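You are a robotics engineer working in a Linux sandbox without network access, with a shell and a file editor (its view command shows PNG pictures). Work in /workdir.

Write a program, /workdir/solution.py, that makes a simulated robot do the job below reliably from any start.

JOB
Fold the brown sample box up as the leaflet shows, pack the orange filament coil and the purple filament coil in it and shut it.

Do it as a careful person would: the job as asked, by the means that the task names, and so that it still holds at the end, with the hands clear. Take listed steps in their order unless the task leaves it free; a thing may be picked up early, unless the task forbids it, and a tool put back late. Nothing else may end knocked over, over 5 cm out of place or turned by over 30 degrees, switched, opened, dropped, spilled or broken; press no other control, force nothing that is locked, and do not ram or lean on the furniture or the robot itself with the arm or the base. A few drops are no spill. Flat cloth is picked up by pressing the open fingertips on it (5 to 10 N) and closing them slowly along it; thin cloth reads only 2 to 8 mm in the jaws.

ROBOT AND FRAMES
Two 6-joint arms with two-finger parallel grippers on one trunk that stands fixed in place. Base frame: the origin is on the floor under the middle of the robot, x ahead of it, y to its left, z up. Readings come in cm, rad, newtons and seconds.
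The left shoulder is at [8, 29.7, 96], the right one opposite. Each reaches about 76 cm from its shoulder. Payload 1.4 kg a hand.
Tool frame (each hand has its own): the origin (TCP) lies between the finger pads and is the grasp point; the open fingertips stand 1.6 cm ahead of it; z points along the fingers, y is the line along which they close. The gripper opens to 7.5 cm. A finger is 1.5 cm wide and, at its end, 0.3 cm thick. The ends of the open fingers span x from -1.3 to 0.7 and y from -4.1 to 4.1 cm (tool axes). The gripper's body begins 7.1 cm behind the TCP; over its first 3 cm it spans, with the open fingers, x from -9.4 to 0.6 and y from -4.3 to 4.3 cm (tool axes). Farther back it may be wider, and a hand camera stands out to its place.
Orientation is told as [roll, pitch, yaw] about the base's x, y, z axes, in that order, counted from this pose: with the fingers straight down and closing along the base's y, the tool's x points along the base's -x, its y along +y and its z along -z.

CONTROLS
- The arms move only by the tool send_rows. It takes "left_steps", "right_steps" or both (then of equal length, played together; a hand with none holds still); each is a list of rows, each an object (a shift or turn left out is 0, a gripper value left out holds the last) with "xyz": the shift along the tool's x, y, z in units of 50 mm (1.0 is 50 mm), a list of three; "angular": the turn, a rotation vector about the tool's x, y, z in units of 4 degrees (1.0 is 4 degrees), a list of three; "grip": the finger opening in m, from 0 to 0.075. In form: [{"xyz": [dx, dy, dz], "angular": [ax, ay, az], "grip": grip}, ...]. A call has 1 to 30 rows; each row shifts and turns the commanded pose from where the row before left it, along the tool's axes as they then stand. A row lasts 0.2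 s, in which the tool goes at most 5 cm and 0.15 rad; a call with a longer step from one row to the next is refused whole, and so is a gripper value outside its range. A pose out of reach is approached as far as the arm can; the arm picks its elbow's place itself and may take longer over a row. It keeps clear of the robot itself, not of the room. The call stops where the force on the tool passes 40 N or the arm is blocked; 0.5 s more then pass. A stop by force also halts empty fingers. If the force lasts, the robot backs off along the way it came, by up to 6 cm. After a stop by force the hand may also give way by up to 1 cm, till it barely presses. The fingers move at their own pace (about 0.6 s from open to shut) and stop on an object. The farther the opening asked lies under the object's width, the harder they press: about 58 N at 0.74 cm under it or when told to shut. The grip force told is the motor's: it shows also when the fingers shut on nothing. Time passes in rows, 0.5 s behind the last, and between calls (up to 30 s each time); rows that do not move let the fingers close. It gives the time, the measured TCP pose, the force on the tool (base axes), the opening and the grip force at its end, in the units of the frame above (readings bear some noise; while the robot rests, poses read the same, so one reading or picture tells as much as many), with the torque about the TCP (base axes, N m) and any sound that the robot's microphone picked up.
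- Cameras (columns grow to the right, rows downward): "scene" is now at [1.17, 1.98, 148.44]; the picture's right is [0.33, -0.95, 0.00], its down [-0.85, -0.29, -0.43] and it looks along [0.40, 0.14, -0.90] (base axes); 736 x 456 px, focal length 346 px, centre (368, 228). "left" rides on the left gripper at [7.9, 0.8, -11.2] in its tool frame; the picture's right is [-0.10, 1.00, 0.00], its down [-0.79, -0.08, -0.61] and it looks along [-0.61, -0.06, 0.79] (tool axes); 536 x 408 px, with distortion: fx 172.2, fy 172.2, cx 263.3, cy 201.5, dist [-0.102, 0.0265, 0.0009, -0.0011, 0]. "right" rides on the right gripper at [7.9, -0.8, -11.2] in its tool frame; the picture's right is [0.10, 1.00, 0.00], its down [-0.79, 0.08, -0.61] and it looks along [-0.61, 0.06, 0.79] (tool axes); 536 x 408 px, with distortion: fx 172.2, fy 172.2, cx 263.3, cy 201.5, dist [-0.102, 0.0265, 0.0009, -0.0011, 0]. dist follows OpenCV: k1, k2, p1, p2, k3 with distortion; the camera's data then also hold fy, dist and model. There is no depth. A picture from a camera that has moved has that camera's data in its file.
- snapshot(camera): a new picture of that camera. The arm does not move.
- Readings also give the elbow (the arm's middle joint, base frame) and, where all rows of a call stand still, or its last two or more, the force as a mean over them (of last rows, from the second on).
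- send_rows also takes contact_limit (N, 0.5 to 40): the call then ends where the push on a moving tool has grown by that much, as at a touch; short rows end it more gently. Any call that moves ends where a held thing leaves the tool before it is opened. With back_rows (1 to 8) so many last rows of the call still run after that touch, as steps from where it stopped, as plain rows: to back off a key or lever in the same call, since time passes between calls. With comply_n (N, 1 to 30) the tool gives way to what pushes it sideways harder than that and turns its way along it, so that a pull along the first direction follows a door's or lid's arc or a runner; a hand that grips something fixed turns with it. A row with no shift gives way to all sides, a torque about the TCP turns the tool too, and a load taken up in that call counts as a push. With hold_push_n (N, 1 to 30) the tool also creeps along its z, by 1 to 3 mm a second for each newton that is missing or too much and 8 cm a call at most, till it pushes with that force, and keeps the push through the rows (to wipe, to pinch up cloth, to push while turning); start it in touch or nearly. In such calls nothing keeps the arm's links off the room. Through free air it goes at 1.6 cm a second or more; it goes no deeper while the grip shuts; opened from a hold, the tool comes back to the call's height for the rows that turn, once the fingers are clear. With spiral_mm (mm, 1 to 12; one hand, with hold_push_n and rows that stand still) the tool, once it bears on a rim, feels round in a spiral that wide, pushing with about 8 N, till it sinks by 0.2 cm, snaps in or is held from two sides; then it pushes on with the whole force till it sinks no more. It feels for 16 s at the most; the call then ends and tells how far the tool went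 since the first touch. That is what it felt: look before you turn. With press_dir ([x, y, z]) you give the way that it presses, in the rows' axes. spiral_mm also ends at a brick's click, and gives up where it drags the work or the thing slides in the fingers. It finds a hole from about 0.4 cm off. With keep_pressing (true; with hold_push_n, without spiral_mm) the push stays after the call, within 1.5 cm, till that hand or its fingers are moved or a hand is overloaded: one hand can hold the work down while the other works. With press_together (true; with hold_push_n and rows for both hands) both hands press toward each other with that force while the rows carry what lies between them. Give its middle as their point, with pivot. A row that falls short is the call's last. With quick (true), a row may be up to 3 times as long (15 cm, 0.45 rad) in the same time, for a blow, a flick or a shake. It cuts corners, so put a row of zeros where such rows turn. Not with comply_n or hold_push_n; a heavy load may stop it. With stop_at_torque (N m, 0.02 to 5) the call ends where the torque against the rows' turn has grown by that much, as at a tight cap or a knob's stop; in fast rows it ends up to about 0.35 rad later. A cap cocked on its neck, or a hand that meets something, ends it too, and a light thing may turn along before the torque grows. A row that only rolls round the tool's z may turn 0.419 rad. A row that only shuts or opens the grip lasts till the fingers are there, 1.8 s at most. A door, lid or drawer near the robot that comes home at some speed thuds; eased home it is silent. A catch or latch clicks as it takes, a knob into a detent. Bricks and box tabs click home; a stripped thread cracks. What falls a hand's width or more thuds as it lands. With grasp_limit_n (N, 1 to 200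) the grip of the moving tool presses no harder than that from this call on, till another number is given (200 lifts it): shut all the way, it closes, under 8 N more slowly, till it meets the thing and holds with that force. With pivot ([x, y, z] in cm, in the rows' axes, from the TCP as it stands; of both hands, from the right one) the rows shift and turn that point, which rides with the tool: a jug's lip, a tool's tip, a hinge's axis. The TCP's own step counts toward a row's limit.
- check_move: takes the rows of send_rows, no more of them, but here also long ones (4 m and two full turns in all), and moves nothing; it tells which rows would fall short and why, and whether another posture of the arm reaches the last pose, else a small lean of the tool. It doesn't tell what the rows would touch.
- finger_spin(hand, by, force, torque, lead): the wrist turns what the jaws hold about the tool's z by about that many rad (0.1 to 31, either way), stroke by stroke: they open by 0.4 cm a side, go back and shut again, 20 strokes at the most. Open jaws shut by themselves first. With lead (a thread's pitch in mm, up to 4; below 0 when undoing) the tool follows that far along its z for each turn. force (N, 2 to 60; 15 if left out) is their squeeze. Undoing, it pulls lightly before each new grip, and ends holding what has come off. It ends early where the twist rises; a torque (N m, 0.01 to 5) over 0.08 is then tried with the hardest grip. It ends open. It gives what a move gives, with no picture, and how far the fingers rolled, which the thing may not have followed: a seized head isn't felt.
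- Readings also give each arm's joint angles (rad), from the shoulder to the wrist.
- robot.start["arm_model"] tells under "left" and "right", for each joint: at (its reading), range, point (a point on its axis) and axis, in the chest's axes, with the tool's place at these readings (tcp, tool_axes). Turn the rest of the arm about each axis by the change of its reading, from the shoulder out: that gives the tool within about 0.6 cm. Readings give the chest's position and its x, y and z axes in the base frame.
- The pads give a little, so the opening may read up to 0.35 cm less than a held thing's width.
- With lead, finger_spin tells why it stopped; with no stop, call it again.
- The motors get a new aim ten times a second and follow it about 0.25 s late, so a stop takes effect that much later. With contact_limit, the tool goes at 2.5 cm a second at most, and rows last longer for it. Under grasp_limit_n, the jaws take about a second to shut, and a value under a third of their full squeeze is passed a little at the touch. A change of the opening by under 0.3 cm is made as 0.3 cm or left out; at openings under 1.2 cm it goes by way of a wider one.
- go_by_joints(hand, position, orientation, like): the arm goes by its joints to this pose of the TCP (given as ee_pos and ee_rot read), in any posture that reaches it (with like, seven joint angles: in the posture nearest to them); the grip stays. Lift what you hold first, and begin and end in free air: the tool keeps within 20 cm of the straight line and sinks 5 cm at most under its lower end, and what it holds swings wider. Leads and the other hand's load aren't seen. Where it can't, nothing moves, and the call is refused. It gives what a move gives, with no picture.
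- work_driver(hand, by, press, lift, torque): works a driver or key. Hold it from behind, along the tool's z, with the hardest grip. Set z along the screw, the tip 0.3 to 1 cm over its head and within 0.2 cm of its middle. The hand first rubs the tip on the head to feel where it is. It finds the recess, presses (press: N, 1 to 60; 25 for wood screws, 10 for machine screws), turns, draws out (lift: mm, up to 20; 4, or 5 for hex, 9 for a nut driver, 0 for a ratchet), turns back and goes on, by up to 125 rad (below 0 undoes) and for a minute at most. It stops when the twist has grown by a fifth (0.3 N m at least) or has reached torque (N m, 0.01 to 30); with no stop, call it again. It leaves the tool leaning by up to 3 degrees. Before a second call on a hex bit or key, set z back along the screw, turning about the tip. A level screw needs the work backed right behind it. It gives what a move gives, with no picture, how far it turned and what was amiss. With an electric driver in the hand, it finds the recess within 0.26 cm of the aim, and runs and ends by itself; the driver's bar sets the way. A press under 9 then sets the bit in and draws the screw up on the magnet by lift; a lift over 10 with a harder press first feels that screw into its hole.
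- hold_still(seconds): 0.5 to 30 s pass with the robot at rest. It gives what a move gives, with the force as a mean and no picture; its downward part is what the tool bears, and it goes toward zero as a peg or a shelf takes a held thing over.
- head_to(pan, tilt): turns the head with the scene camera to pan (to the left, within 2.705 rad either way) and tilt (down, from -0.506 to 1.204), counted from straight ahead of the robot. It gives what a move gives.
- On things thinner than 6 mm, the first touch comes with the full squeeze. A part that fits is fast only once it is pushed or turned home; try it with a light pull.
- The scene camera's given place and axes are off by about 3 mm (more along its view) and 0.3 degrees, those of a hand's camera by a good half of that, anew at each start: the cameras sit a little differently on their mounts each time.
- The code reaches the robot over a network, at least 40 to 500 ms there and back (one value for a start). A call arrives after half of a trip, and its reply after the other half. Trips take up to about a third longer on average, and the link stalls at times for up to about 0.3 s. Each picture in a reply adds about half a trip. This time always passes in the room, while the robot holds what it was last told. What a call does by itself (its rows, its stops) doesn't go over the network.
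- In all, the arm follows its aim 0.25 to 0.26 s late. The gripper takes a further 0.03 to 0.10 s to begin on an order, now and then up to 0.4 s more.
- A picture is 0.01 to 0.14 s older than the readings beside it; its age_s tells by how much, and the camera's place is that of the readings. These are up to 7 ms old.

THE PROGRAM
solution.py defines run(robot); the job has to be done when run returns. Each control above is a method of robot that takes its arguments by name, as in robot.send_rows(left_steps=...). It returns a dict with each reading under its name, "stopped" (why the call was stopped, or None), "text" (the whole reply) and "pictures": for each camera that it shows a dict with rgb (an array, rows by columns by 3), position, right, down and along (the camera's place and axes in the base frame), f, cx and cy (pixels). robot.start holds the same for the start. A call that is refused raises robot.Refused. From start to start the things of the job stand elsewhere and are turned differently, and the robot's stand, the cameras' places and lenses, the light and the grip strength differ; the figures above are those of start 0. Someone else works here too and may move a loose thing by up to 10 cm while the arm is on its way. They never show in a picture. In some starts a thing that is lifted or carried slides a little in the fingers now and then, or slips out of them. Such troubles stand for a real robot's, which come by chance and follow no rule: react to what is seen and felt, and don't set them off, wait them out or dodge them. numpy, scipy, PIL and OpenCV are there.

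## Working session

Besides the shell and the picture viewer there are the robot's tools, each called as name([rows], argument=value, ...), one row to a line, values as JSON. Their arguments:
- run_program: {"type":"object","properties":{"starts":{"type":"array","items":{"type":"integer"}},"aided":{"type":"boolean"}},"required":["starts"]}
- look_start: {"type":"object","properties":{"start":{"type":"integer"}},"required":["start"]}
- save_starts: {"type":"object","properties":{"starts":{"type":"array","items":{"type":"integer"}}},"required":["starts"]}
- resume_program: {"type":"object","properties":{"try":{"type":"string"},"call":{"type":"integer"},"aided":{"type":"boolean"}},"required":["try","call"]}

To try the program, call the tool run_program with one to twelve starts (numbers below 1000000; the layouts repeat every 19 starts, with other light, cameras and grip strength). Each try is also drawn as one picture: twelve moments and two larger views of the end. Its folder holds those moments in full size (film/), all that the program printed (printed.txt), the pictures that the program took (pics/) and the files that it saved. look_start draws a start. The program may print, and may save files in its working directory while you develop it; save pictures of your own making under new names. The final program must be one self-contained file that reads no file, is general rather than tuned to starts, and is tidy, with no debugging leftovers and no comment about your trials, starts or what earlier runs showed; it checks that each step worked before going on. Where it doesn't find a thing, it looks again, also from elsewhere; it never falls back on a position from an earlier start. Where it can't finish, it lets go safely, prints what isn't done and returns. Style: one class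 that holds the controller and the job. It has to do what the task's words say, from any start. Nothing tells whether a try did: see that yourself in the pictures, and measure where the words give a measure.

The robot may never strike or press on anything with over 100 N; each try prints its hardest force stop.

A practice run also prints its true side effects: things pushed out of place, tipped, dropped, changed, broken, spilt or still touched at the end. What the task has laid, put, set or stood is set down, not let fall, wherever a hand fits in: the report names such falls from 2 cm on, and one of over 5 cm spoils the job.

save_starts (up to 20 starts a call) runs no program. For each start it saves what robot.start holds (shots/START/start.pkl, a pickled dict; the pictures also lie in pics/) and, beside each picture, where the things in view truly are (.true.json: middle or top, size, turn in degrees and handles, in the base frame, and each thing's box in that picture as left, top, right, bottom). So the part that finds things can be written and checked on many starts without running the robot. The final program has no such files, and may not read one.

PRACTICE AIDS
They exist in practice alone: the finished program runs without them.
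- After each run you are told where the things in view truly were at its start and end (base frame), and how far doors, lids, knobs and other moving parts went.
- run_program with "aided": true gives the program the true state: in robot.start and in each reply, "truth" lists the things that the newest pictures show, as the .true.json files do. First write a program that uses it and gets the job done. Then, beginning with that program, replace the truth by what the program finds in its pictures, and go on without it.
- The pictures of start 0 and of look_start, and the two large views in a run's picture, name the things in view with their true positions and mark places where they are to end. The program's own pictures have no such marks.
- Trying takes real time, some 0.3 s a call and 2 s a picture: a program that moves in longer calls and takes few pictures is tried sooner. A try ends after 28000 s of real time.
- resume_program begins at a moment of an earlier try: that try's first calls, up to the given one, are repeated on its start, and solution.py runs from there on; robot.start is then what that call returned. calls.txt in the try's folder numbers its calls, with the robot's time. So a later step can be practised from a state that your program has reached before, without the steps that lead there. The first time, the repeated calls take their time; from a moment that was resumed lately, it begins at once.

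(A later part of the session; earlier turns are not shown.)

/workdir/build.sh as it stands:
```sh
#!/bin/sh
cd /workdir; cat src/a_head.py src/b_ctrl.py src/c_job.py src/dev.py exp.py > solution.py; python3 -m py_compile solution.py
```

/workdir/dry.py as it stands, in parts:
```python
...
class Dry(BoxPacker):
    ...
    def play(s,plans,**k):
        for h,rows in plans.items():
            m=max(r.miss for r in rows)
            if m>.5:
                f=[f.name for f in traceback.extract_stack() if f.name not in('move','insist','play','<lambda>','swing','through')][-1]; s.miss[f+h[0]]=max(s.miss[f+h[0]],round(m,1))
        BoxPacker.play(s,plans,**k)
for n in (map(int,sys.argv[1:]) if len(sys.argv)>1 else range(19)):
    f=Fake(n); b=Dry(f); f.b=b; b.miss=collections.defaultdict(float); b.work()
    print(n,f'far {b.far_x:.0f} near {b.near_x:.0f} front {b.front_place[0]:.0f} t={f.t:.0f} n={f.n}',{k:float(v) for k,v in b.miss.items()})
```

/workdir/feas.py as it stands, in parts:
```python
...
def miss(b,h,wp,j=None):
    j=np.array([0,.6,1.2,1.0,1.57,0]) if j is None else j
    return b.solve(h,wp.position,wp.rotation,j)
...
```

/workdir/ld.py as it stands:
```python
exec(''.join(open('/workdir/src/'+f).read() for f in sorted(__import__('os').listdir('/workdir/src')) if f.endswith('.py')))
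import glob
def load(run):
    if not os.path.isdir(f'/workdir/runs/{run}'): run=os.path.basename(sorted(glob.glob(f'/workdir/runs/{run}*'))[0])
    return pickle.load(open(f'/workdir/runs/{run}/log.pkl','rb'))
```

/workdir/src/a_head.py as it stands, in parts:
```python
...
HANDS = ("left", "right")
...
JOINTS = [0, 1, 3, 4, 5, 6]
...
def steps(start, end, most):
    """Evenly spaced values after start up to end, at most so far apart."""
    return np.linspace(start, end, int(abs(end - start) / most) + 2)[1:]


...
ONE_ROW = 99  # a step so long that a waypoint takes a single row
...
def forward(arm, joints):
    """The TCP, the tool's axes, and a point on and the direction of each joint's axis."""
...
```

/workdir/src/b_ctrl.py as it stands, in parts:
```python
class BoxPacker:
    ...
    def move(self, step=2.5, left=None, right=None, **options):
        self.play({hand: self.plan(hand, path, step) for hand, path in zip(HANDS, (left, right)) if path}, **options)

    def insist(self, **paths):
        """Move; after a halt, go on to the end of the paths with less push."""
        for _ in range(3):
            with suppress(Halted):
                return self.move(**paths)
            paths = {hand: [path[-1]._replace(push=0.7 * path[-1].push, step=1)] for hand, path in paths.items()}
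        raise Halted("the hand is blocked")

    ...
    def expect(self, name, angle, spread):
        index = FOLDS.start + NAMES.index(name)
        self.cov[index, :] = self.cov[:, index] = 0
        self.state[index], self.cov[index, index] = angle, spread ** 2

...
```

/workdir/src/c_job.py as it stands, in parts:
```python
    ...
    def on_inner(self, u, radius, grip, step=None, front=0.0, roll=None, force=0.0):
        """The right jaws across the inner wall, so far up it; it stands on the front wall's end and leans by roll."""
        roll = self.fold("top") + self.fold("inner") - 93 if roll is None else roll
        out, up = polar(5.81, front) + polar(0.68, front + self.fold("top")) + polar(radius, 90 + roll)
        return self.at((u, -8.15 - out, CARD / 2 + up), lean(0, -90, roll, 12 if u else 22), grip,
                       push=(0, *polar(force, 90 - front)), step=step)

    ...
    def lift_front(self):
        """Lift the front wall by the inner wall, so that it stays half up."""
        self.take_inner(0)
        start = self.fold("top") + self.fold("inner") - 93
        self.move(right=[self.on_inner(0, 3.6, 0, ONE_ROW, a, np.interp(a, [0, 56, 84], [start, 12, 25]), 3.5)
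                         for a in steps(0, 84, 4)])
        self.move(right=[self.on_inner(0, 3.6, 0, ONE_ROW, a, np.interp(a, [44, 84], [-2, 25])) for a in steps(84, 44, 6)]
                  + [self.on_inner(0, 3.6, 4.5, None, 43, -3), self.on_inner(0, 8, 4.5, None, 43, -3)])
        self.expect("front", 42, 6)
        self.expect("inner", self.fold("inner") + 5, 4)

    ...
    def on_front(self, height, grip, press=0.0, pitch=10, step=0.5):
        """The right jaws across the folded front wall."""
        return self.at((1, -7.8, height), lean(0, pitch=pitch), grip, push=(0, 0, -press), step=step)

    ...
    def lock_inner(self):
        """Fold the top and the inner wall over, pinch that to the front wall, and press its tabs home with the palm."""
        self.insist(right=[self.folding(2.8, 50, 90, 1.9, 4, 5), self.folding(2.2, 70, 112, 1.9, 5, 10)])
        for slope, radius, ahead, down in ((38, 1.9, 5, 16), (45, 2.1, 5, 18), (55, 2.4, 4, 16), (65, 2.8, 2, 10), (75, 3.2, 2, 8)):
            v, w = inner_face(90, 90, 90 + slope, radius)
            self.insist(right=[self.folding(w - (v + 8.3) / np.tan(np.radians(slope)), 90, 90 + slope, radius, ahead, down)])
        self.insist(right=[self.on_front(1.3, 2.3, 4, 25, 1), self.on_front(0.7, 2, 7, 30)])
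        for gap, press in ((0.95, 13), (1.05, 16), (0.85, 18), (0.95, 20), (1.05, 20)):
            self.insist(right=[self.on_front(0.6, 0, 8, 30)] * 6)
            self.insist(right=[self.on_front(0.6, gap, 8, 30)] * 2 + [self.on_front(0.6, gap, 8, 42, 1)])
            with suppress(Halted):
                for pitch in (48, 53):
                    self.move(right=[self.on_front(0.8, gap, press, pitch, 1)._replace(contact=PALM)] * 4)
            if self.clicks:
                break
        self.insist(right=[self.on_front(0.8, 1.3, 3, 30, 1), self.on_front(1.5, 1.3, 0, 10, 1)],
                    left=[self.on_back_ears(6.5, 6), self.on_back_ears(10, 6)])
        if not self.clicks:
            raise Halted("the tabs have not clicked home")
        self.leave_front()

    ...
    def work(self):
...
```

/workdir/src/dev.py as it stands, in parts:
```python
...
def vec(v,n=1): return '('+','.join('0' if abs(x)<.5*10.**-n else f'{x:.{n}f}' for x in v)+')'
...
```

```bash
cd /workdir && for s in 0 9 10 13; do echo == $s; python3 tr.py 066_start$s 0 999 t | grep -A1 -E "^TEXT" | grep -v '^--' | cut -c1-170; done
```

```text
== 0
TEXT the right forearm leant on something, up to 9 N
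#163 R(0,-7.3,9.9) d(0.2,1.0,0) F(-8,-12,-4) g0.2 inner=25 Sf=76 EfF=89 EfB=78 Sn=78 EnF=89 front=89
TEXT the right forearm leant on something, up to 7 N
#164 R(0,-13.3,12.6) d(0.1,0.1,-0.1) F(-1,1,-2) g4.5 inner=42 EfF=76 EnF=78 front=42
TEXT heard: click, click
TEXT stopped in row 4 (right hand): the held thing left the tool; CMD=MEAS
#189 R(1.0,-7.8,0.8) d(0.4,-0.2,1.0) F(-1,-5,25) g1.1 inner=94 top=87 Sf=89
TEXT stopped in row 13 (left hand): the held thing left the tool; CMD=MEAS
#243 L(7.0,23.0,2.7) d(0.3,-0.1,-0.3) F(3,0,1) g0.2 Wf=90
TEXT stopped in row 7 (left hand): the force on the tool passed its limit at 40 N (the readings are from after the stop); CMD=MEAS
#266 L(-9.0,23.2,0.7) d(0,0,0) F(0,0,0) g3.8
TEXT left hand OOR: row 16 (row 16: the arm would meet the other arm; short by 1.9 cm and 0.07 rad)
TEXT left hand OOR: row 1 (row 1: the arm would meet the other arm; short by 2.1 cm and 0.087 rad)
#339 L(-2.5,11.6,12.0) d(0,0,0) F(1,0,3) g4.0 back=29
== 9
TEXT stopped in row 8 (left hand): the force on the tool passed its limit at 40 N (the readings are from after the stop); CMD=MEAS
#66 L(3.6,-17.2,4.3) d(0,0,0) F(5,-7,1) g1.7 MISS 4.5 top=0 inner=48 box(43.9,13.3,-7.1)
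TEXT stopped in row 19 (left hand): the force on the tool passed its limit at 40 N (the readings are from after the stop); CMD=MEAS
#119 L(-7.4,2.7,0.5) d(0,0,0) F(3,-2,3) g5.1 Sn=21
TEXT the right forearm leant on something, up to 7 N
#225 R(0,-7.3,9.9) d(0.3,0.9,0.4) F(-8,-14,-3) g0.2 inner=28 Sf=77 EfF=88 Sn=79 EnF=89 front=86
TEXT the right forearm leant on something, up to 7 N
#226 R(0,-13.3,12.6) d(0.1,0.3,0) F(-1,1,-3) g4.5 inner=42 EfF=76 EnF=78 front=40
TEXT stopped in row 5 (right hand): the held thing left the tool; CMD=MEAS
#237 R(1.0,-7.0,3.9) d(0,-0.1,-0.8) F(-2,-5,14) g4.0 top=13 inner=119
TEXT stopped in row 7 (right hand): the held thing left the tool; CMD=MEAS
#242 R(1.0,-7.2,3.0) d(0,-0.2,-0.1) F(1,1,4) g2.4 top=29 inner=125 Sf=87 EnB=71
TEXT stopped in row 9 (right hand): the held thing left the tool; CMD=MEAS
#245 R(1.0,-7.8,0.7) d(-0.4,0.3,0) F(3,2,7) g2.1 top=47 EfB=69
TEXT stopped in row 2 (right hand): the force on the tool passed its limit at 40 N (the readings are from after the stop); CMD=MEAS
#251 R(0.8,-7.8,0.8) d(0,0,0) F(-1,-1,4) g1.4 top=63
TEXT stopped in row 4 (right hand): the held thing left the tool; CMD=MEAS
#253 R(1.0,-7.8,0.6) d(-0.5,-0.1,0.3) F(4,4,10) g0.8 inner=116 Sf=90 EfB=65 EnB=64
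TEXT heard: click, click
#260 R(1.0,-7.8,0.6) d(-0.1,-0.3,0.9) F(-8,-6,14) g0.9 top=84 inner=97
TEXT stopped in row 4 (right hand): the held thing left the tool; CMD=MEAS
#263 R(1.0,-7.8,0.8) d(-0.6,-0.6,-0.2) F(-3,-3,28) g0.9 top=91 inner=90
TEXT stopped in row 7 (left hand): the force on the tool passed its limit at 40 N (the readings are from after the stop); CMD=MEAS
#298 L(0.2,31.1,1.2) d(0,0,0) F(-1,0,1) g3.5  box(37.7,7.9,-1.8)
== 10
TEXT right hand OOR: row 10 (row 10: the arm would meet the robot's body; short by 0.4 cm and 0.017 rad)
TEXT right hand OOR: row 1 (row 1: the arm would meet the robot's body; short by 0.7 cm and 0.017 rad)
TEXT right hand OOR: row 1 (row 1: the arm would meet the robot's body; short by 0.6 cm and 0.017 rad)
TEXT left hand OOR: row 1 (row 1: the arm would meet the robot's body; short by 0.6 cm and 0.017 rad)
TEXT right hand OOR: row 1 (row 1: the arm would meet the robot's body; short by 0.6 cm and 0.017 rad)
#36 L(-5.0,11.0,0.3) d(0.3,0.8,-0.2) F(7,2,8) g0.0 R(-5.0,-11.0,0.3) d(0.8,0,0) F(6,1,10) g0.0  box(40.2,18.9,1.4)
TEXT stopped in row 21 (left hand): the held thing left the tool; CMD=MEAS
#65 L(7.3,3.0,0.3) d(-1.6,-0.2,-1.1) F(1,0,20) g4.9  box(37.5,15.8,-1.8) tilt2
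TEXT stopped in row 23 (left hand): the held thing left the tool; CMD=MEAS
#71 L(7.3,3.0,0.3) d(-1.7,0,-1.2) F(-3,0,25) g4.9 Sf=23
TEXT stopped in row 5 (left hand): the force on the tool passed its limit at 40 N (the readings are from after the stop); CMD=MEAS
#99 L(-7.3,2.9,0.4) d(0,0,0) F(-2,-1,3) g6.8
TEXT stopped in row 21 (left hand): the held thing left the tool; CMD=MEAS
#105 L(-7.3,3.0,0.3) d(0.9,-0.3,-0.8) F(-4,0,20) g4.8 Sn=12 box(41.2,15.9,0.7)
TEXT stopped in row 11 (left hand): the held thing left the tool; CMD=MEAS
#111 L(-7.3,3.0,0.3) d(0.4,-0.1,-0.8) F(-4,1,21) g4.7 Sn=5 box(40.5,16.2,0) tilt4
TEXT stopped in row 16 (left hand): the held thing left the tool; CMD=MEAS
#117 L(-7.3,3.0,0.3) d(0.6,-0.1,-0.5) F(-4,0,21) g5.2 Sn=58
TEXT stopped in row 5 (right hand): the held thing left the tool; CMD=MEAS
#206 R(1.0,-7.1,3.4) d(-0.7,0,-0.9) F(0,2,14) g3.6 top=14 inner=128 EfB=73
TEXT stopped in row 7 (right hand): the held thing left the tool; CMD=MEAS
#208 R(1.0,-7.1,3.3) d(-0.6,-0.1,-0.6) F(3,3,14) g2.6 top=23 EfB=69
TEXT stopped in row 7 (right hand): the held thing left the tool; CMD=MEAS
#210 R(1.0,-7.2,3.0) d(-1.5,-0.7,-1.2) F(-1,-1,2) g2.4 top=31 Sf=89 EfB=60 Sn=92 EnB=67 box(38.5,7.6,1.4)
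TEXT stopped in row 7 (right hand): the held thing left the tool; CMD=MEAS
#212 R(1.0,-7.4,2.7) d(-1.7,-0.6,-1.3) F(-6,-4,6) g1.8 top=42
TEXT stopped in row 4 (right hand): the force on the tool passed its limit at 43 N (the readings are from after the stop); CMD=MEAS
#217 R(-0.7,-8.4,1.7) d(0,0,0) F(-1,-3,7) g0.8 EfB=71 box(38.5,7.6,2.4) tilt6
TEXT heard: click, click
#221 R(1.0,-7.8,0.8) d(-0.4,-0.6,0.3) F(-5,-4,28) g1.1 top=89 inner=91
TEXT stopped in row 23 (left hand): the held thing left the tool; CMD=MEAS
#250 L(0,29.0,0.3) d(0.5,-0.7,-0.4) F(-2,2,22) g4.2 flap=20 box(37.7,8.7,-0.5)
TEXT stopped in row 23 (left hand): the held thing left the tool; CMD=MEAS
#292 L(-6.9,23.0,0.3) d(1.1,0,-0.7) F(-3,0,21) g4.1 Wn=22
TEXT stopped in row 20 (left hand): the held thing left the tool; CMD=MEAS
#298 L(-6.9,23.0,0.3) d(0.7,-0.1,-0.5) F(-5,-2,23) g4.2 Wn=69
== 13
TEXT left hand OOR: row 10 (row 10: the arm would meet the robot's body; short by 0.9 cm and 0.0 rad)
TEXT left hand OOR: row 1 (row 1: the arm would meet the robot's body; short by 0.9 cm and 0.0 rad)
#33 L(-5.0,5.0,0.3) d(0.7,-0.9,-0.1) F(4,-6,8) g0.0  box(44.7,16.9,29.3)
TEXT the right forearm leant on something, up to 4 N
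#185 R(0,-7.3,9.9) d(0.2,1.4,0.1) F(-9,-12,-4) g0.2 inner=24 Sf=76 EfF=90 Sn=78 EnF=90 front=90
TEXT the right forearm leant on something, up to 5 N
#186 R(0,-13.3,12.6) d(0.3,0.3,0.2) F(-2,0,-1) g4.5 inner=41 EfF=76 EnF=78 front=42
TEXT stopped in row 5 (right hand): the held thing left the tool; CMD=MEAS
#199 R(1.0,-7.1,3.4) d(-0.5,0,-1.0) F(4,3,13) g3.5 top=17 inner=123 EnB=73
TEXT stopped in row 7 (right hand): the held thing left the tool; CMD=MEAS
#201 R(1.0,-7.1,3.3) d(-0.4,-0.1,-0.9) F(1,3,8) g2.9 top=23 inner=126 Sf=88
TEXT heard: click, click
#208 R(1.0,-7.8,0.8) d(-0.1,0.1,0.6) F(-2,-1,22) g1.0 top=82 inner=98
TEXT left hand OOR: row 2 (row 2: the arm would meet the other arm; short by 0.8 cm and 0.035 rad)
#227 L(6.0,9.3,9.5) d(-0.5,-0.2,-0.9) F(0,-1,-2) g5.5 EfB=95
TEXT stopped in row 23 (left hand): the held thing left the tool; CMD=MEAS
#282 L(-6.9,23.0,0.3) d(0.6,0,-0.4) F(-6,-1,21) g3.9 Wn=75
```

```bash
cd /workdir && for s in 0 9 10 13; do echo == $s; grep DONE runs/066_start$s/trace.txt | awk '{printf "%s%s ", $2, $3}'; echo; done; python3 tr.py 066_start13 175 225 ts
```

```text
== 0
28t=46 28t=46 36t=62 54t=103 72t=147 85t=171 85t=171 103t=213 114t=234 114t=234 117t=239 117t=239 143t=317 155t=347 191t=426 212t=476 230t=516 254t=573 280t=633 303t=686 318t=712 337t=751 406t=878 
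== 9
28t=50 28t=50 50t=94 74t=148 100t=208 114t=233 114t=233 164t=341 176t=364 176t=364 179t=370 179t=370 205t=451 217t=482 266t=592 286t=638 308t=687 330t=744 358t=815 381t=869 396t=896 408t=919 436t=972 
== 10
28t=51 28t=51 40t=74 59t=121 81t=173 94t=199 94t=199 127t=270 143t=297 143t=297 146t=303 146t=303 172t=385 184t=422 223t=516 244t=565 264t=611 286t=670 312t=733 335t=789 350t=817 362t=841 390t=895 
== 13
28t=47 28t=47 52t=90 76t=144 94t=188 106t=211 106t=211 124t=254 136t=276 136t=276 139t=280 139t=280 165t=360 177t=391 210t=466 233t=519 250t=560 272t=615 298t=675 321t=728 336t=754 348t=776 376t=827 
#176 R(0.1,-20.1,12.9) d(0.6,-0.2,-0.8) F(8,0,0) g0.0
#177 L(0,12.5,10.2) d(-0.2,0.2,-0.3) F(0,-1,-2) g0.0
DONE 177 the last ear does not stay in |
#178 L(0.9,4.0,10.0) d(0.3,0.1,-0.2) F(-6,2,1) g0.0
#180 L(1.0,2.5,0.3) d(0.3,0.3,0.2) F(1,0,8) g0.0
#181 L(1.0,2.5,0.3) d(-0.3,0.5,-0.3) F(0,-1,20) g0.0
#182 R(-0.2,-21.1,10.7) d(0,0,-0.4) F(5,0,-1) g4.5
#184 R(0,-17.6,2.3) d(0.1,0,-0.2) F(-4,-2,4) g0.2
TEXT the right forearm leant on something, up to 4 N
#185 R(0,-7.3,9.9) d(0.2,1.4,0.1) F(-9,-12,-4) g0.2 inner=24 Sf=76 EfF=90 Sn=78 EnF=90 front=90
TEXT the right forearm leant on something, up to 5 N
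#186 R(0,-13.3,12.6) d(0.3,0.3,0.2) F(-2,0,-1) g4.5 inner=41 EfF=76 EnF=78 front=42
#187 R(1.1,-19.0,12.8) d(0.3,-0.2,-0.4) F(0,0,2) g5.9
#188 R(1.0,-18.9,6.0) d(-0.1,-0.1,-0.3) F(0,0,2) g5.9
#189 see r 0.70 err(-0.4,0.3,-0.2) Sf:81/76
#190 R(1.0,-6.8,6.6) d(0.2,0.1,0.4) F(-5,-5,4) g6.2 EfF=89 EnF=89 front=88
#191 R(1.0,-7.1,5.6) d(0.2,0.1,-0.1) F(1,0,6) g4.8 top=5 inner=59
#192 L(0,6.6,9.7) d(-0.1,0.3,-0.4) F(-6,-2,2) g7.5 inner=62
#193 see l 0.60 err(-0.4,0.2,-0.2) Sn:82/76 Sf:80/75
#194 L(0,6.6,5.9) d(0.1,0.1,-0.4) F(0,0,10) g7.4
#195 L(0,6.6,5.2) d(0.1,0.7,-0.6) F(-1,2,16) g4.9 Sf=84 EfB=74 Sn=84 EnB=76
#196 R(1.0,-7.0,3.9) d(-0.3,0.1,-1.2) F(-3,-2,8) g4.2 top=11 inner=118
#197 R(1.0,-7.1,3.4) d(-0.5,0.2,-0.8) F(2,-1,16) g4.1
TEXT stopped in row 5 (right hand): the held thing left the tool; CMD=MEAS
#199 R(1.0,-7.1,3.4) d(-0.5,0,-1.0) F(4,3,13) g3.5 top=17 inner=123 EnB=73
TEXT stopped in row 7 (right hand): the held thing left the tool; CMD=MEAS
#201 R(1.0,-7.1,3.3) d(-0.4,-0.1,-0.9) F(1,3,8) g2.9 top=23 inner=126 Sf=88
#202 R(1.0,-7.2,3.0) d(-0.4,0,-0.4) F(-3,-1,3) g2.4 top=27 Sn=87
#203 R(1.0,-7.4,2.7) d(-0.4,0.2,-0.3) F(-3,-4,8) g1.9 top=38 EfB=71
#204 R(1.0,-7.8,0.7) d(-0.8,0.7,-0.3) F(2,5,6) g2.0 top=44 inner=123 EnB=70
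#205 R(1.0,-7.8,0.6) d(-0.9,0.1,-0.2) F(1,2,9) g0.8 top=58
#206 R(1.0,-7.8,0.6) d(-1.1,0.1,-0.2) F(1,4,11) g1.0 inner=120
#207 R(1.0,-7.8,0.8) d(-0.5,0.1,0.1) F(-1,2,19) g0.9 top=79 inner=102 EfB=67 EnB=67
TEXT heard: click, click
#208 R(1.0,-7.8,0.8) d(-0.1,0.1,0.6) F(-2,-1,22) g1.0 top=82 inner=98
#209 L(0,6.6,9.7) d(-0.1,0.5,-0.3) F(-1,0,-3) g6.0 R(1.0,-7.8,1.5) d(0.1,-0.2,0) F(-6,-5,1) g1.3 EfB=64 EnB=64
#210 R(1.0,-7.8,9.0) d(-0.4,-0.5,-0.9) F(0,0,-3) g3.4  box(40.5,7.9,0)
DONE 210 the inner wall's tabs do not cli |
#212 R(1.0,-7.8,9.0) d(0.1,0.1,-0.6) F(0,-1,-3) g3.4
#214 R(1.0,-7.8,1.5) d(0.2,0.2,0) F(-1,-2,7) g0.8  box(40.6,8.4,-0.4)
#216 L(-6.8,11.7,9.5) d(-0.6,-0.1,-0.1) F(5,1,-0) g4.2
#219 L(-7.7,4.4,4.0) d(0.3,0.4,-0.2) F(6,1,-2) g0.7 Sn=90 EnB=172
#220 L(-6.0,9.3,9.5) d(-0.2,0.3,0) F(0,-1,-3) g5.5 EnB=102
#222 L(6.8,11.8,9.5) d(-0.4,0.1,0.1) F(-7,0,-1) g4.2
#225 L(7.6,4.4,4.0) d(-0.3,0.8,0.1) F(-8,4,1) g0.7 EfB=172
TEXT left hand OOR: row 2 (row 2: the arm would meet the other arm; short by 0.8 cm and 0.035 rad)
```

```bash
cd /workdir && grep -c leant runs/*/trace.txt | grep -v ':0'; cat > t2.py <<'E'
from ld import *
for run,ns in (('066_start13',(184,185,186)),('066_start0',(162,163,164)),('066_start10',range(190,194))):
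    log=load(run); arms=log[0]['arms']
    for e in log:
        if e['n'] in ns and e['call']=='send_rows':
            r=e['reply']; print(run,e['n'],r['clock'],r['right_joint angles'],r['right_elbow'],r['right_ee_pos'],r['left_ee_pos'],'leant' in r['text'])
            j=np.array(r['right_joint angles'])[JOINTS]; print('   ',[vec(p) for p in forward(arms['right'],j)[2]]); j=np.array(r['left_joint angles'])[JOINTS]; print('   ',[vec(p) for p in forward(arms['left'],j)[2]])
print(arms['right'].limits.T)
E
python3 t2.py; ls runs/066_start13/film
```

```text
runs/008_start18/trace.txt:1
runs/020_start12/trace.txt:3
runs/020_start18/trace.txt:4
runs/037_start31/trace.txt:9
runs/038_start31/trace.txt:3
runs/056_start13/trace.txt:2
runs/066_start0/trace.txt:2
runs/066_start13/trace.txt:2
runs/066_start9/trace.txt:2
066_start13 184 404.6 [0.187, 0.689, 0.0, 2.363, -0.693, 0.843, 0.716] [24.38, -26.5, 116.41] [40.14, -10.09, 77.47] [41.09, 11.78, 75.58] False
    ['(6.0,-30.0,91.9)', '(8.0,-29.6,96.0)', '(24.5,-26.5,116.4)', '(32.5,-25.0,92.5)', '(40.4,-23.5,90.0)', '(39.0,-21.4,85.4)']
    ['(6.0,30.0,91.9)', '(7.9,29.4,96.0)', '(22.8,25.1,117.4)', '(37.7,20.7,97.5)', '(44.1,18.8,92.5)', '(41.7,18.2,87.8)']
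066_start13 185 409.7 [0.904, 1.072, 0.0, 0.731, 1.358, 2.131, 0.852] [21.6, -10.18, 108.61] [39.87, 3.23, 85.66] [41.06, 11.81, 75.53] True
    ['(6.0,-30.0,91.9)', '(7.2,-28.4,96.0)', '(21.6,-10.2,108.6)', '(37.2,9.6,108.8)', '(39.5,12.6,101.4)', '(38.5,8.3,98.5)']
    ['(6.0,30.0,91.9)', '(7.9,29.4,96.0)', '(22.8,25.1,117.4)', '(37.8,20.7,97.5)', '(44.2,18.8,92.5)', '(41.7,18.2,87.8)']
066_start13 186 412.8 [0.658, 0.436, 0.0, 1.676, 0.66, 1.765, 0.653] [16.4, -21.99, 119.91] [40.18, -4.34, 88.6] [41.04, 11.82, 75.52] True
    ['(6.0,-30.0,91.9)', '(7.6,-28.8,96.0)', '(16.4,-22.0,119.9)', '(35.5,-7.2,112.5)', '(40.5,-3.3,107.0)', '(39.0,-5.4,102.3)']
    ['(6.0,30.0,91.9)', '(7.9,29.4,96.0)', '(22.8,25.1,117.4)', '(37.8,20.7,97.5)', '(44.2,18.8,92.4)', '(41.7,18.2,87.8)']
066_start0 162 359.7 [0.201, 0.656, 0.0, 2.435, -0.644, 0.859, 0.649] [23.71, -26.4, 116.91] [37.11, -10.54, 76.48] [37.68, 11.79, 75.34] False
    ['(6.0,-30.0,91.9)', '(8.0,-29.6,96.0)', '(23.7,-26.4,116.9)', '(30.8,-24.9,92.8)', '(38.4,-23.4,89.6)', '(36.7,-21.4,85.0)']
    ['(6.0,30.0,91.9)', '(7.9,29.4,96.0)', '(21.5,24.9,118.2)', '(35.3,20.4,97.5)', '(41.5,18.3,92.2)', '(38.8,17.9,87.7)']
066_start0 163 364.7 [0.908, 1.026, 0.0, 0.843, 1.407, 2.098, 0.819] [21.09, -10.59, 109.7] [37.3, 0.95, 85.46] [37.68, 11.81, 75.32] True
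    ['(6.0,-30.0,91.9)', '(7.2,-28.4,96.0)', '(21.1,-10.6,109.7)', '(36.6,9.2,108.2)', '(38.4,11.5,100.4)', '(37.2,7.0,97.9)']
    ['(6.0,30.0,91.9)', '(7.9,29.4,96.0)', '(21.6,25.0,118.2)', '(35.4,20.5,97.5)', '(41.5,18.5,92.2)', '(38.9,18.1,87.6)']
066_start0 164 367.7 [0.672, 0.398, 0.0, 1.759, 0.705, 1.752, 0.609] [15.61, -22.4, 120.3] [36.95, -6.01, 87.5] [37.66, 11.77, 75.32] True
    ['(6.0,-30.0,91.9)', '(7.6,-28.8,96.0)', '(15.6,-22.4,120.4)', '(34.2,-7.6,111.8)', '(38.7,-4.0,105.8)', '(36.9,-6.2,101.3)']
    ['(6.0,30.0,91.9)', '(7.9,29.4,96.0)', '(21.6,24.9,118.2)', '(35.3,20.5,97.5)', '(41.5,18.5,92.2)', '(38.9,18.0,87.6)']
066_start10 191 436.9 [0.182, 0.737, 0.0, 2.363, -0.763, 0.773, 0.661] [25.42, -26.39, 115.61] [39.54, -9.78, 77.0] [38.82, 11.52, 75.86] False
    ['(6.0,-30.0,91.9)', '(8.0,-29.6,96.0)', '(25.4,-26.4,115.5)', '(32.3,-25.2,91.3)', '(40.2,-23.7,89.0)', '(38.8,-21.4,84.5)']
    ['(6.0,30.0,91.9)', '(7.9,29.4,96.0)', '(21.3,25.2,118.3)', '(34.7,21.0,97.4)', '(41.3,18.9,92.6)', '(39.0,18.4,87.8)']
066_start10 192 442.4 [0.944, 0.979, 0.0, 0.908, 1.237, 2.155, 0.794] [20.0, -10.6, 110.71] [38.52, 3.71, 85.74] [38.82, 11.54, 75.85] False
    ['(6.0,-30.0,91.9)', '(7.2,-28.4,96.0)', '(20.0,-10.6,110.7)', '(34.8,9.7,108.8)', '(37.2,13.0,101.5)', '(36.5,8.7,98.5)']
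    ['(6.0,30.0,91.9)', '(7.9,29.4,96.0)', '(21.3,25.2,118.3)', '(34.8,21.0,97.4)', '(41.3,18.9,92.6)', '(39.0,18.3,87.9)']
066_start10 193 445.6 [0.688, 0.403, 0.0, 1.738, 0.604, 1.775, 0.588] [15.5, -22.21, 120.31] [39.2, -4.04, 88.39] [38.84, 11.55, 75.85] False
    ['(6.0,-30.0,91.9)', '(7.5,-28.7,96.0)', '(15.5,-22.2,120.3)', '(34.0,-7.0,112.1)', '(39.0,-2.9,106.8)', '(37.7,-4.9,102.1)']
    ['(6.0,30.0,91.9)', '(7.9,29.4,96.0)', '(21.3,25.2,118.3)', '(34.8,21.0,97.4)', '(41.3,18.9,92.6)', '(39.0,18.4,87.8)']
[[-2.58 -1.54  0.03 -1.54  0.03 -2.06]
 [ 3.02  2.06  3.05  1.54  3.11  2.06]]
00_0s.png
01_24s.png
02_52s.png
03_90s.png
04_134s.png
05_195s.png
06_299s.png
07_417s.png
08_546s.png
09_640s.png
10_733s.png
11_834s.png
```

```bash
cd /workdir && python3 - <<'E'
p='src/c_job.py'; s=open(p).read()
def rep(a,b):
    global s
    assert s.count(a)==1,a
    s=s.replace(a,b)
rep('''np.interp(a, [0, 56, 84], [start, 12, 25]), 3.5)
                         for a in steps(0, 84, 4)])
        self.move(right=[self.on_inner(0, 3.6, 0, ONE_ROW, a, np.interp(a, [44, 84], [-2, 25])) for a in steps(84, 44, 6)]
                  + [self.on_inner(0, 3.6, 4.5, None, 43, -3), self.on_inner(0, 8, 4.5, None, 43, -3)])
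        self.expect("front", 42, 6)''','''np.interp(a, [0, 52, 77], [start, 8, 17]), 3.5)
                         for a in steps(0, 77, 4)])
        self.move(right=[self.on_inner(0, 3.6, 0, ONE_ROW, a, np.interp(a, [40, 77], [-6, 17])) for a in steps(77, 40, 6)]
                  + [self.on_inner(0, 3.6, 4.5, None, 39, -7), self.on_inner(0, 8, 4.5, None, 39, -7)])
        self.expect("front", 38, 6)''')
rep('''        for gap, press in ((0.95, 13), (1.05, 16), (0.85, 18), (0.95, 20), (1.05, 20)):
            self.insist(right=[self.on_front(0.6, 0, 8, 30)] * 6)
''','''        for gap, press in ((0.95, 13), (1.0, 16), (0.9, 18), (0.95, 20), (1.05, 20)):
            self.insist(right=[self.on_front(0.6, 0, 8, 30)] * 6)
            locked = self.clicks  # one more press after the click seats the wall fully
''')
rep('''            if self.clicks:
                break
''','''            if locked:
                break
''')
open(p,'w').write(s)
s=open('dry.py').read()
s=s.replace('''        BoxPacker.play(s,plans,**k)
''','''        f=[f.name for f in traceback.extract_stack() if f.name not in('move','insist','play','<lambda>','swing','through')][-1]
        for i in range(max(map(len,plans.values()))):
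            P=[]
            for h in HANDS:
                j=plans[h][min(i,len(plans[h])-1)].joints if h in plans else s.aim[h]
                p,R,pts,_=forward(s.arms[h],j); q=np.vstack([pts[2:],p-9*R[:,2]])
                P.append(np.vstack([np.linspace(a,b,6) for a,b in zip(q,q[1:])]))
            d=np.linalg.norm(P[0][:,None]-P[1],axis=2).min()
            if d<13.5: s.near[f]=min(s.near.get(f,99),round(float(d),1))
        BoxPacker.play(s,plans,**k)
''').replace("b.work()\n","b.near={}; b.work()\n").replace("for k,v in b.miss.items()})","for k,v in b.miss.items()},b.near)")
open('dry.py','w').write(s)
E
sh build.sh; python3 dry.py 3 13 0
```

```text
   put orange (29.4,-21.4) -> (30.3,-26.6) 15
3 far 34 near 38 front 38 t=737 n=341 {} {'lift_front': 13.1, 'tuck_ear': 12.7}
   put orange (48.3,-18.7) -> (50.6,-20.2) 15
13 far 42 near 42 front 41 t=748 n=346 {'twist_earr': 1.5} {'lift_front': 13.2, 'tuck_ear': 12.8}
   put orange (30.9,-7.0) -> (29.4,-14.6) 15
0 far 38 near 38 front 38 t=740 n=344 {'twist_earr': 0.9} {'lift_front': 13.1, 'tuck_ear': 12.7}
```

run_program(starts=[4,6,1,3,5,8,15,18,7,17], aided=true)

```text
start 4: the program ran to its end; ended at 813 s after 369 calls; force stops 0; side effects: none; picture: runs/067_start4/film.png
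truly, at the start (base frame, cm): brown sample box middle [32.1, 28.1, 74.2], turned 2.0 degrees; orange filament coil middle [31.8, 0.7, 74.8], turned -17.0 degrees; brown sample box inside top [32.1, 28.3, 74.3], turned 2.0 degrees; purple filament coil middle [57.7, 0.9, 74.8], turned 177.0 degrees; brown sample box left side middle [21.5, 27.7, 74.2], turned to -0.0 degrees (shut 90.0, open 0.0); brown sample box back wall middle [31.6, 39.2, 74.2], turned to -0.1 degrees (shut 90.0, open 0.0); brown sample box left back ear middle [21.1, 38.4, 74.2], turned to -0.0 degrees (shut 90.0, open 0.0); brown sample box right side middle [42.6, 28.6, 74.2], turned to -0.0 degrees (shut 90.0, open 0.0); brown sample box front wall middle [32.5, 17.1, 74.2], turned to 0.0 degrees (shut 90.0, open 0.0); brown sample box left front ear middle [22.0, 16.9, 74.2], turned to 0.0 degrees (shut 90.0, open 0.0); brown sample box right back ear middle [42.1, 39.4, 74.2], turned to -0.0 degrees (shut 90.0, open 0.0); brown sample box wall top middle [32.7, 13.8, 74.2], turned to -0.0 degrees (shut 90.0, open 0.0); brown sample box lid middle [31.1, 49.8, 74.2], turned to 0.0 degrees (shut 90.0, open 0.0); brown sample box left lid wing middle [21.7, 49.7, 74.2], turned to -0.0 degrees (shut 90.0, open 0.0); brown sample box right front ear middle [43.1, 17.9, 74.2], turned to 0.0 degrees (shut 90.0, open 0.0); brown sample box inner wall middle [32.8, 10.7, 74.2], turned to -0.0 degrees (shut 90.0, open 0.0)
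truly, at the end (base frame, cm): brown sample box middle [38.6, 5.3, 74.1], turned 0.0 degrees; orange filament coil middle [38.3, 5.4, 75.1], turned -67.0 degrees; brown sample box inside top [38.6, 5.5, 74.3], turned 0.0 degrees; purple filament coil middle [38.3, 5.6, 76.8], turned 148.0 degrees; leaflet middle [61.6, 41.8, 87.3], turned -84.0 degrees; brown sample box left back ear middle [33.8, 12.8, 77.1], turned to 96.7 degrees (shut 90.0, open 0.0); brown sample box back wall middle [38.6, 13.5, 77.1], turned to 88.8 degrees (shut 90.0, open 0.0); brown sample box right back ear middle [43.3, 12.7, 77.0], turned to 98.4 degrees (shut 90.0, open 0.0); brown sample box wall top middle [38.6, -2.5, 80.0], turned to 85.6 degrees (shut 90.0, open 0.0); brown sample box front wall middle [38.6, -2.9, 77.1], turned to 89.5 degrees (shut 90.0, open 0.0); brown sample box inner wall middle [38.6, -2.2, 77.1], turned to 93.7 degrees (shut 90.0, open 0.0); brown sample box lid flap middle [38.6, -1.8, 77.0], turned to 86.9 degrees (shut 90.0, open 0.0); brown sample box left lid wing middle [31.4, 5.6, 77.4], turned to 89.9 degrees (shut 90.0, open 0.0); brown sample box lid middle [38.6, 5.9, 79.7], turned to 93.1 degrees (shut 90.0, open 0.0); brown sample box left side middle [30.9, 5.3, 77.1], turned to 89.9 degrees (shut 90.0, open 0.0)
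truly, parts that move: brown sample box left side turns from 90 (shut) to 0 (open) degrees: -0 at the start, -0 to 143.5 on the way, 89.9 at the end; brown sample box back wall turns from 90 (shut) to 0 (open) degrees: -0.1 at the start, -1 to 90.8 on the way, 88.8 at the end; brown sample box left back ear turns from 90 (shut) to 0 (open) degrees: -0 at the start, -19.2 to 172 on the way, 96.7 at the end; brown sample box right side turns from 90 (shut) to 0 (open) degrees: -0 at the start, -0 to 140.6 on the way, 90 at the end; brown sample box front wall turns from 90 (shut) to 0 (open) degrees: 0 at the start, -0.6 to 91.5 on the way, 89.5 at the end; brown sample box left front ear turns from 90 (shut) to 0 (open) degrees: 0 at the start, -19.2 to 149.8 on the way, 89.6 at the end; brown sample box right back ear turns from 90 (shut) to 0 (open) degrees: -0 at the start, -12 to 172 on the way, 98.4 at the end; brown sample box wall top turns from 90 (shut) to 0 (open) degrees: -0 at the start, -0.7 to 89.6 on the way, 85.6 at the end

start 6: the program ran to its end; ended at 802 s after 390 calls; force stops 4, the hardest at 40 N; side effects: none; picture: runs/067_start6/film.png
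truly, at the start (base frame, cm): brown sample box middle [25.8, 12.2, 74.2], turned -11.0 degrees; orange filament coil middle [27.4, -16.3, 74.8], turned 105.0 degrees; brown sample box inside top [25.8, 12.4, 74.3], turned -11.0 degrees; purple filament coil middle [48.5, -13.2, 74.8], turned -168.0 degrees; brown sample box back wall middle [27.9, 23.1, 74.2], turned to -0.1 degrees (shut 90.0, open 0.0); brown sample box right back ear middle [38.2, 20.7, 74.2], turned to -0.0 degrees (shut 90.0, open 0.0); brown sample box right side middle [36.2, 10.2, 74.2], turned to -0.0 degrees (shut 90.0, open 0.0); brown sample box left back ear middle [17.5, 24.8, 74.2], turned to -0.0 degrees (shut 90.0, open 0.0); brown sample box left side middle [15.4, 14.3, 74.2], turned to -0.0 degrees (shut 90.0, open 0.0); brown sample box lid middle [30.0, 33.4, 74.2], turned to 0.0 degrees (shut 90.0, open 0.0); brown sample box front wall middle [23.7, 1.3, 74.2], turned to 0.0 degrees (shut 90.0, open 0.0); brown sample box right lid wing middle [39.3, 31.9, 74.2], turned to -0.0 degrees (shut 90.0, open 0.0); brown sample box right front ear middle [34.1, -0.4, 74.2], turned to 0.0 degrees (shut 90.0, open 0.0); brown sample box wall top middle [23.0, -1.8, 74.2], turned to -0.0 degrees (shut 90.0, open 0.0); brown sample box left lid wing middle [20.8, 35.6, 74.2], turned to -0.0 degrees (shut 90.0, open 0.0); brown sample box left front ear middle [13.4, 3.7, 74.1], turned to 0.0 degrees (shut 90.0, open 0.0)
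truly, at the end (base frame, cm): brown sample box middle [38.6, 4.9, 74.1], turned 0.0 degrees; orange filament coil middle [38.7, 5.0, 75.1], turned 71.0 degrees; brown sample box inside top [38.6, 5.1, 74.3], turned 0.0 degrees; purple filament coil middle [38.5, 5.2, 76.8], turned 162.0 degrees; brown sample box left back ear middle [33.9, 12.4, 77.0], turned to 95.6 degrees (shut 90.0, open 0.0); brown sample box back wall middle [38.6, 13.1, 77.1], turned to 88.5 degrees (shut 90.0, open 0.0); third computer middle [11.5, 81.0, 82.6], turned 150.0 degrees; brown sample box right back ear middle [43.4, 12.5, 77.1], turned to 93.9 degrees (shut 90.0, open 0.0); brown sample box wall top middle [38.6, -3.0, 80.0], turned to 87.4 degrees (shut 90.0, open 0.0); leaflet middle [62.3, 26.7, 87.3], turned -82.0 degrees; brown sample box front wall middle [38.6, -3.3, 77.1], turned to 89.5 degrees (shut 90.0, open 0.0); brown sample box inner wall middle [38.6, -2.6, 77.1], turned to 91.9 degrees (shut 90.0, open 0.0); brown sample box lid flap middle [38.6, -2.1, 76.9], turned to 86.2 degrees (shut 90.0, open 0.0); brown sample box left lid wing middle [31.4, 5.3, 77.4], turned to 90.8 degrees (shut 90.0, open 0.0)
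truly, parts that move: brown sample box back wall turns from 90 (shut) to 0 (open) degrees: -0.1 at the start, -1.5 to 90.6 on the way, 88.5 at the end; brown sample box right back ear turns from 90 (shut) to 0 (open) degrees: -0 at the start, -10.7 to 172.1 on the way, 93.9 at the end; brown sample box right side turns from 90 (shut) to 0 (open) degrees: -0 at the start, -0 to 140 on the way, 89.8 at the end; brown sample box left back ear turns from 90 (shut) to 0 (open) degrees: -0 at the start, -17.1 to 172 on the way, 95.6 at the end; brown sample box left side turns from 90 (shut) to 0 (open) degrees: -0 at the start, -0 to 142.7 on the way, 90.6 at the end; brown sample box lid turns from 90 (shut) to 0 (open) degrees: 0 at the start, -4.9 to 93.7 on the way, 93.7 at the end; brown sample box front wall turns from 90 (shut) to 0 (open) degrees: 0 at the start, -3.2 to 90.9 on the way, 89.5 at the end; brown sample box right lid wing turns from 90 (shut) to 0 (open) degrees: -0 at the start, -0 to 161.3 on the way, 90.3 at the end

start 1: the program ran to its end; ended at 838 s after 410 calls; force stops 3, the hardest at 44 N; side effects: none; picture: runs/067_start1/film.png
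truly, at the start (base frame, cm): brown sample box middle [35.8, 12.9, 74.1], turned 29.0 degrees; orange filament coil middle [28.7, -25.7, 74.8], turned 85.0 degrees; brown sample box inside top [35.7, 13.0, 74.3], turned 29.0 degrees; purple filament coil middle [45.7, -22.1, 74.8], turned 159.0 degrees; brown sample box left side middle [26.6, 7.7, 74.1], turned to -0.0 degrees (shut 90.0, open 0.0); brown sample box left front ear middle [31.9, -1.7, 74.1], turned to -0.0 degrees (shut 90.0, open 0.0); brown sample box front wall middle [41.2, 3.2, 74.1], turned to -0.0 degrees (shut 90.0, open 0.0); brown sample box left back ear middle [21.3, 17.1, 74.1], turned to 0.0 degrees (shut 90.0, open 0.0); brown sample box back wall middle [30.4, 22.5, 74.1], turned to -0.0 degrees (shut 90.0, open 0.0); brown sample box wall top middle [42.8, 0.4, 74.1], turned to -0.0 degrees (shut 90.0, open 0.0); brown sample box right side middle [45.0, 18.0, 74.1], turned to -0.0 degrees (shut 90.0, open 0.0); brown sample box inner wall middle [44.4, -2.4, 74.1], turned to -0.0 degrees (shut 90.0, open 0.0); brown sample box right front ear middle [50.3, 8.6, 74.1], turned to -0.0 degrees (shut 90.0, open 0.0); brown sample box right back ear middle [39.7, 27.4, 74.1], turned to 0.0 degrees (shut 90.0, open 0.0); brown sample box lid middle [25.2, 31.7, 74.1], turned to -0.0 degrees (shut 90.0, open 0.0); brown sample box left lid wing middle [16.8, 27.4, 74.1], turned to 0.0 degrees (shut 90.0, open 0.0)
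truly, at the end (base frame, cm): brown sample box middle [37.8, 6.7, 74.1], turned 1.0 degrees; orange filament coil middle [28.8, -26.9, 74.8], turned 86.0 degrees; brown sample box inside top [37.8, 6.8, 74.3], turned 1.0 degrees; purple filament coil middle [45.7, -22.1, 74.8], turned 159.0 degrees; brown sample box lid flap middle [37.4, 32.6, 87.5], turned to 66.7 degrees (shut 90.0, open 0.0); brown sample box left lid wing middle [30.3, 25.4, 83.2], turned to 88.8 degrees (shut 90.0, open 0.0); brown sample box lid middle [37.5, 26.4, 81.1], turned to -0.2 degrees (shut 90.0, open 0.0); brown sample box right lid wing middle [44.7, 25.6, 83.2], turned to 90.6 degrees (shut 90.0, open 0.0); brown sample box back wall middle [37.6, 17.3, 75.7], turned to 31.3 degrees (shut 90.0, open 0.0); brown sample box left back ear middle [33.0, 14.2, 77.0], turned to 94.8 degrees (shut 90.0, open 0.0); brown sample box right back ear middle [42.4, 14.0, 77.0], turned to 100.6 degrees (shut 90.0, open 0.0); brown sample box wall top middle [37.9, -1.2, 80.0], turned to 89.6 degrees (shut 90.0, open 0.0); brown sample box front wall middle [37.9, -1.5, 77.1], turned to 89.5 degrees (shut 90.0, open 0.0); brown sample box left side middle [30.1, 6.6, 77.1], turned to 90.1 degrees (shut 90.0, open 0.0); brown sample box inner wall middle [37.9, -0.8, 77.1], turned to 89.7 degrees (shut 90.0, open 0.0)
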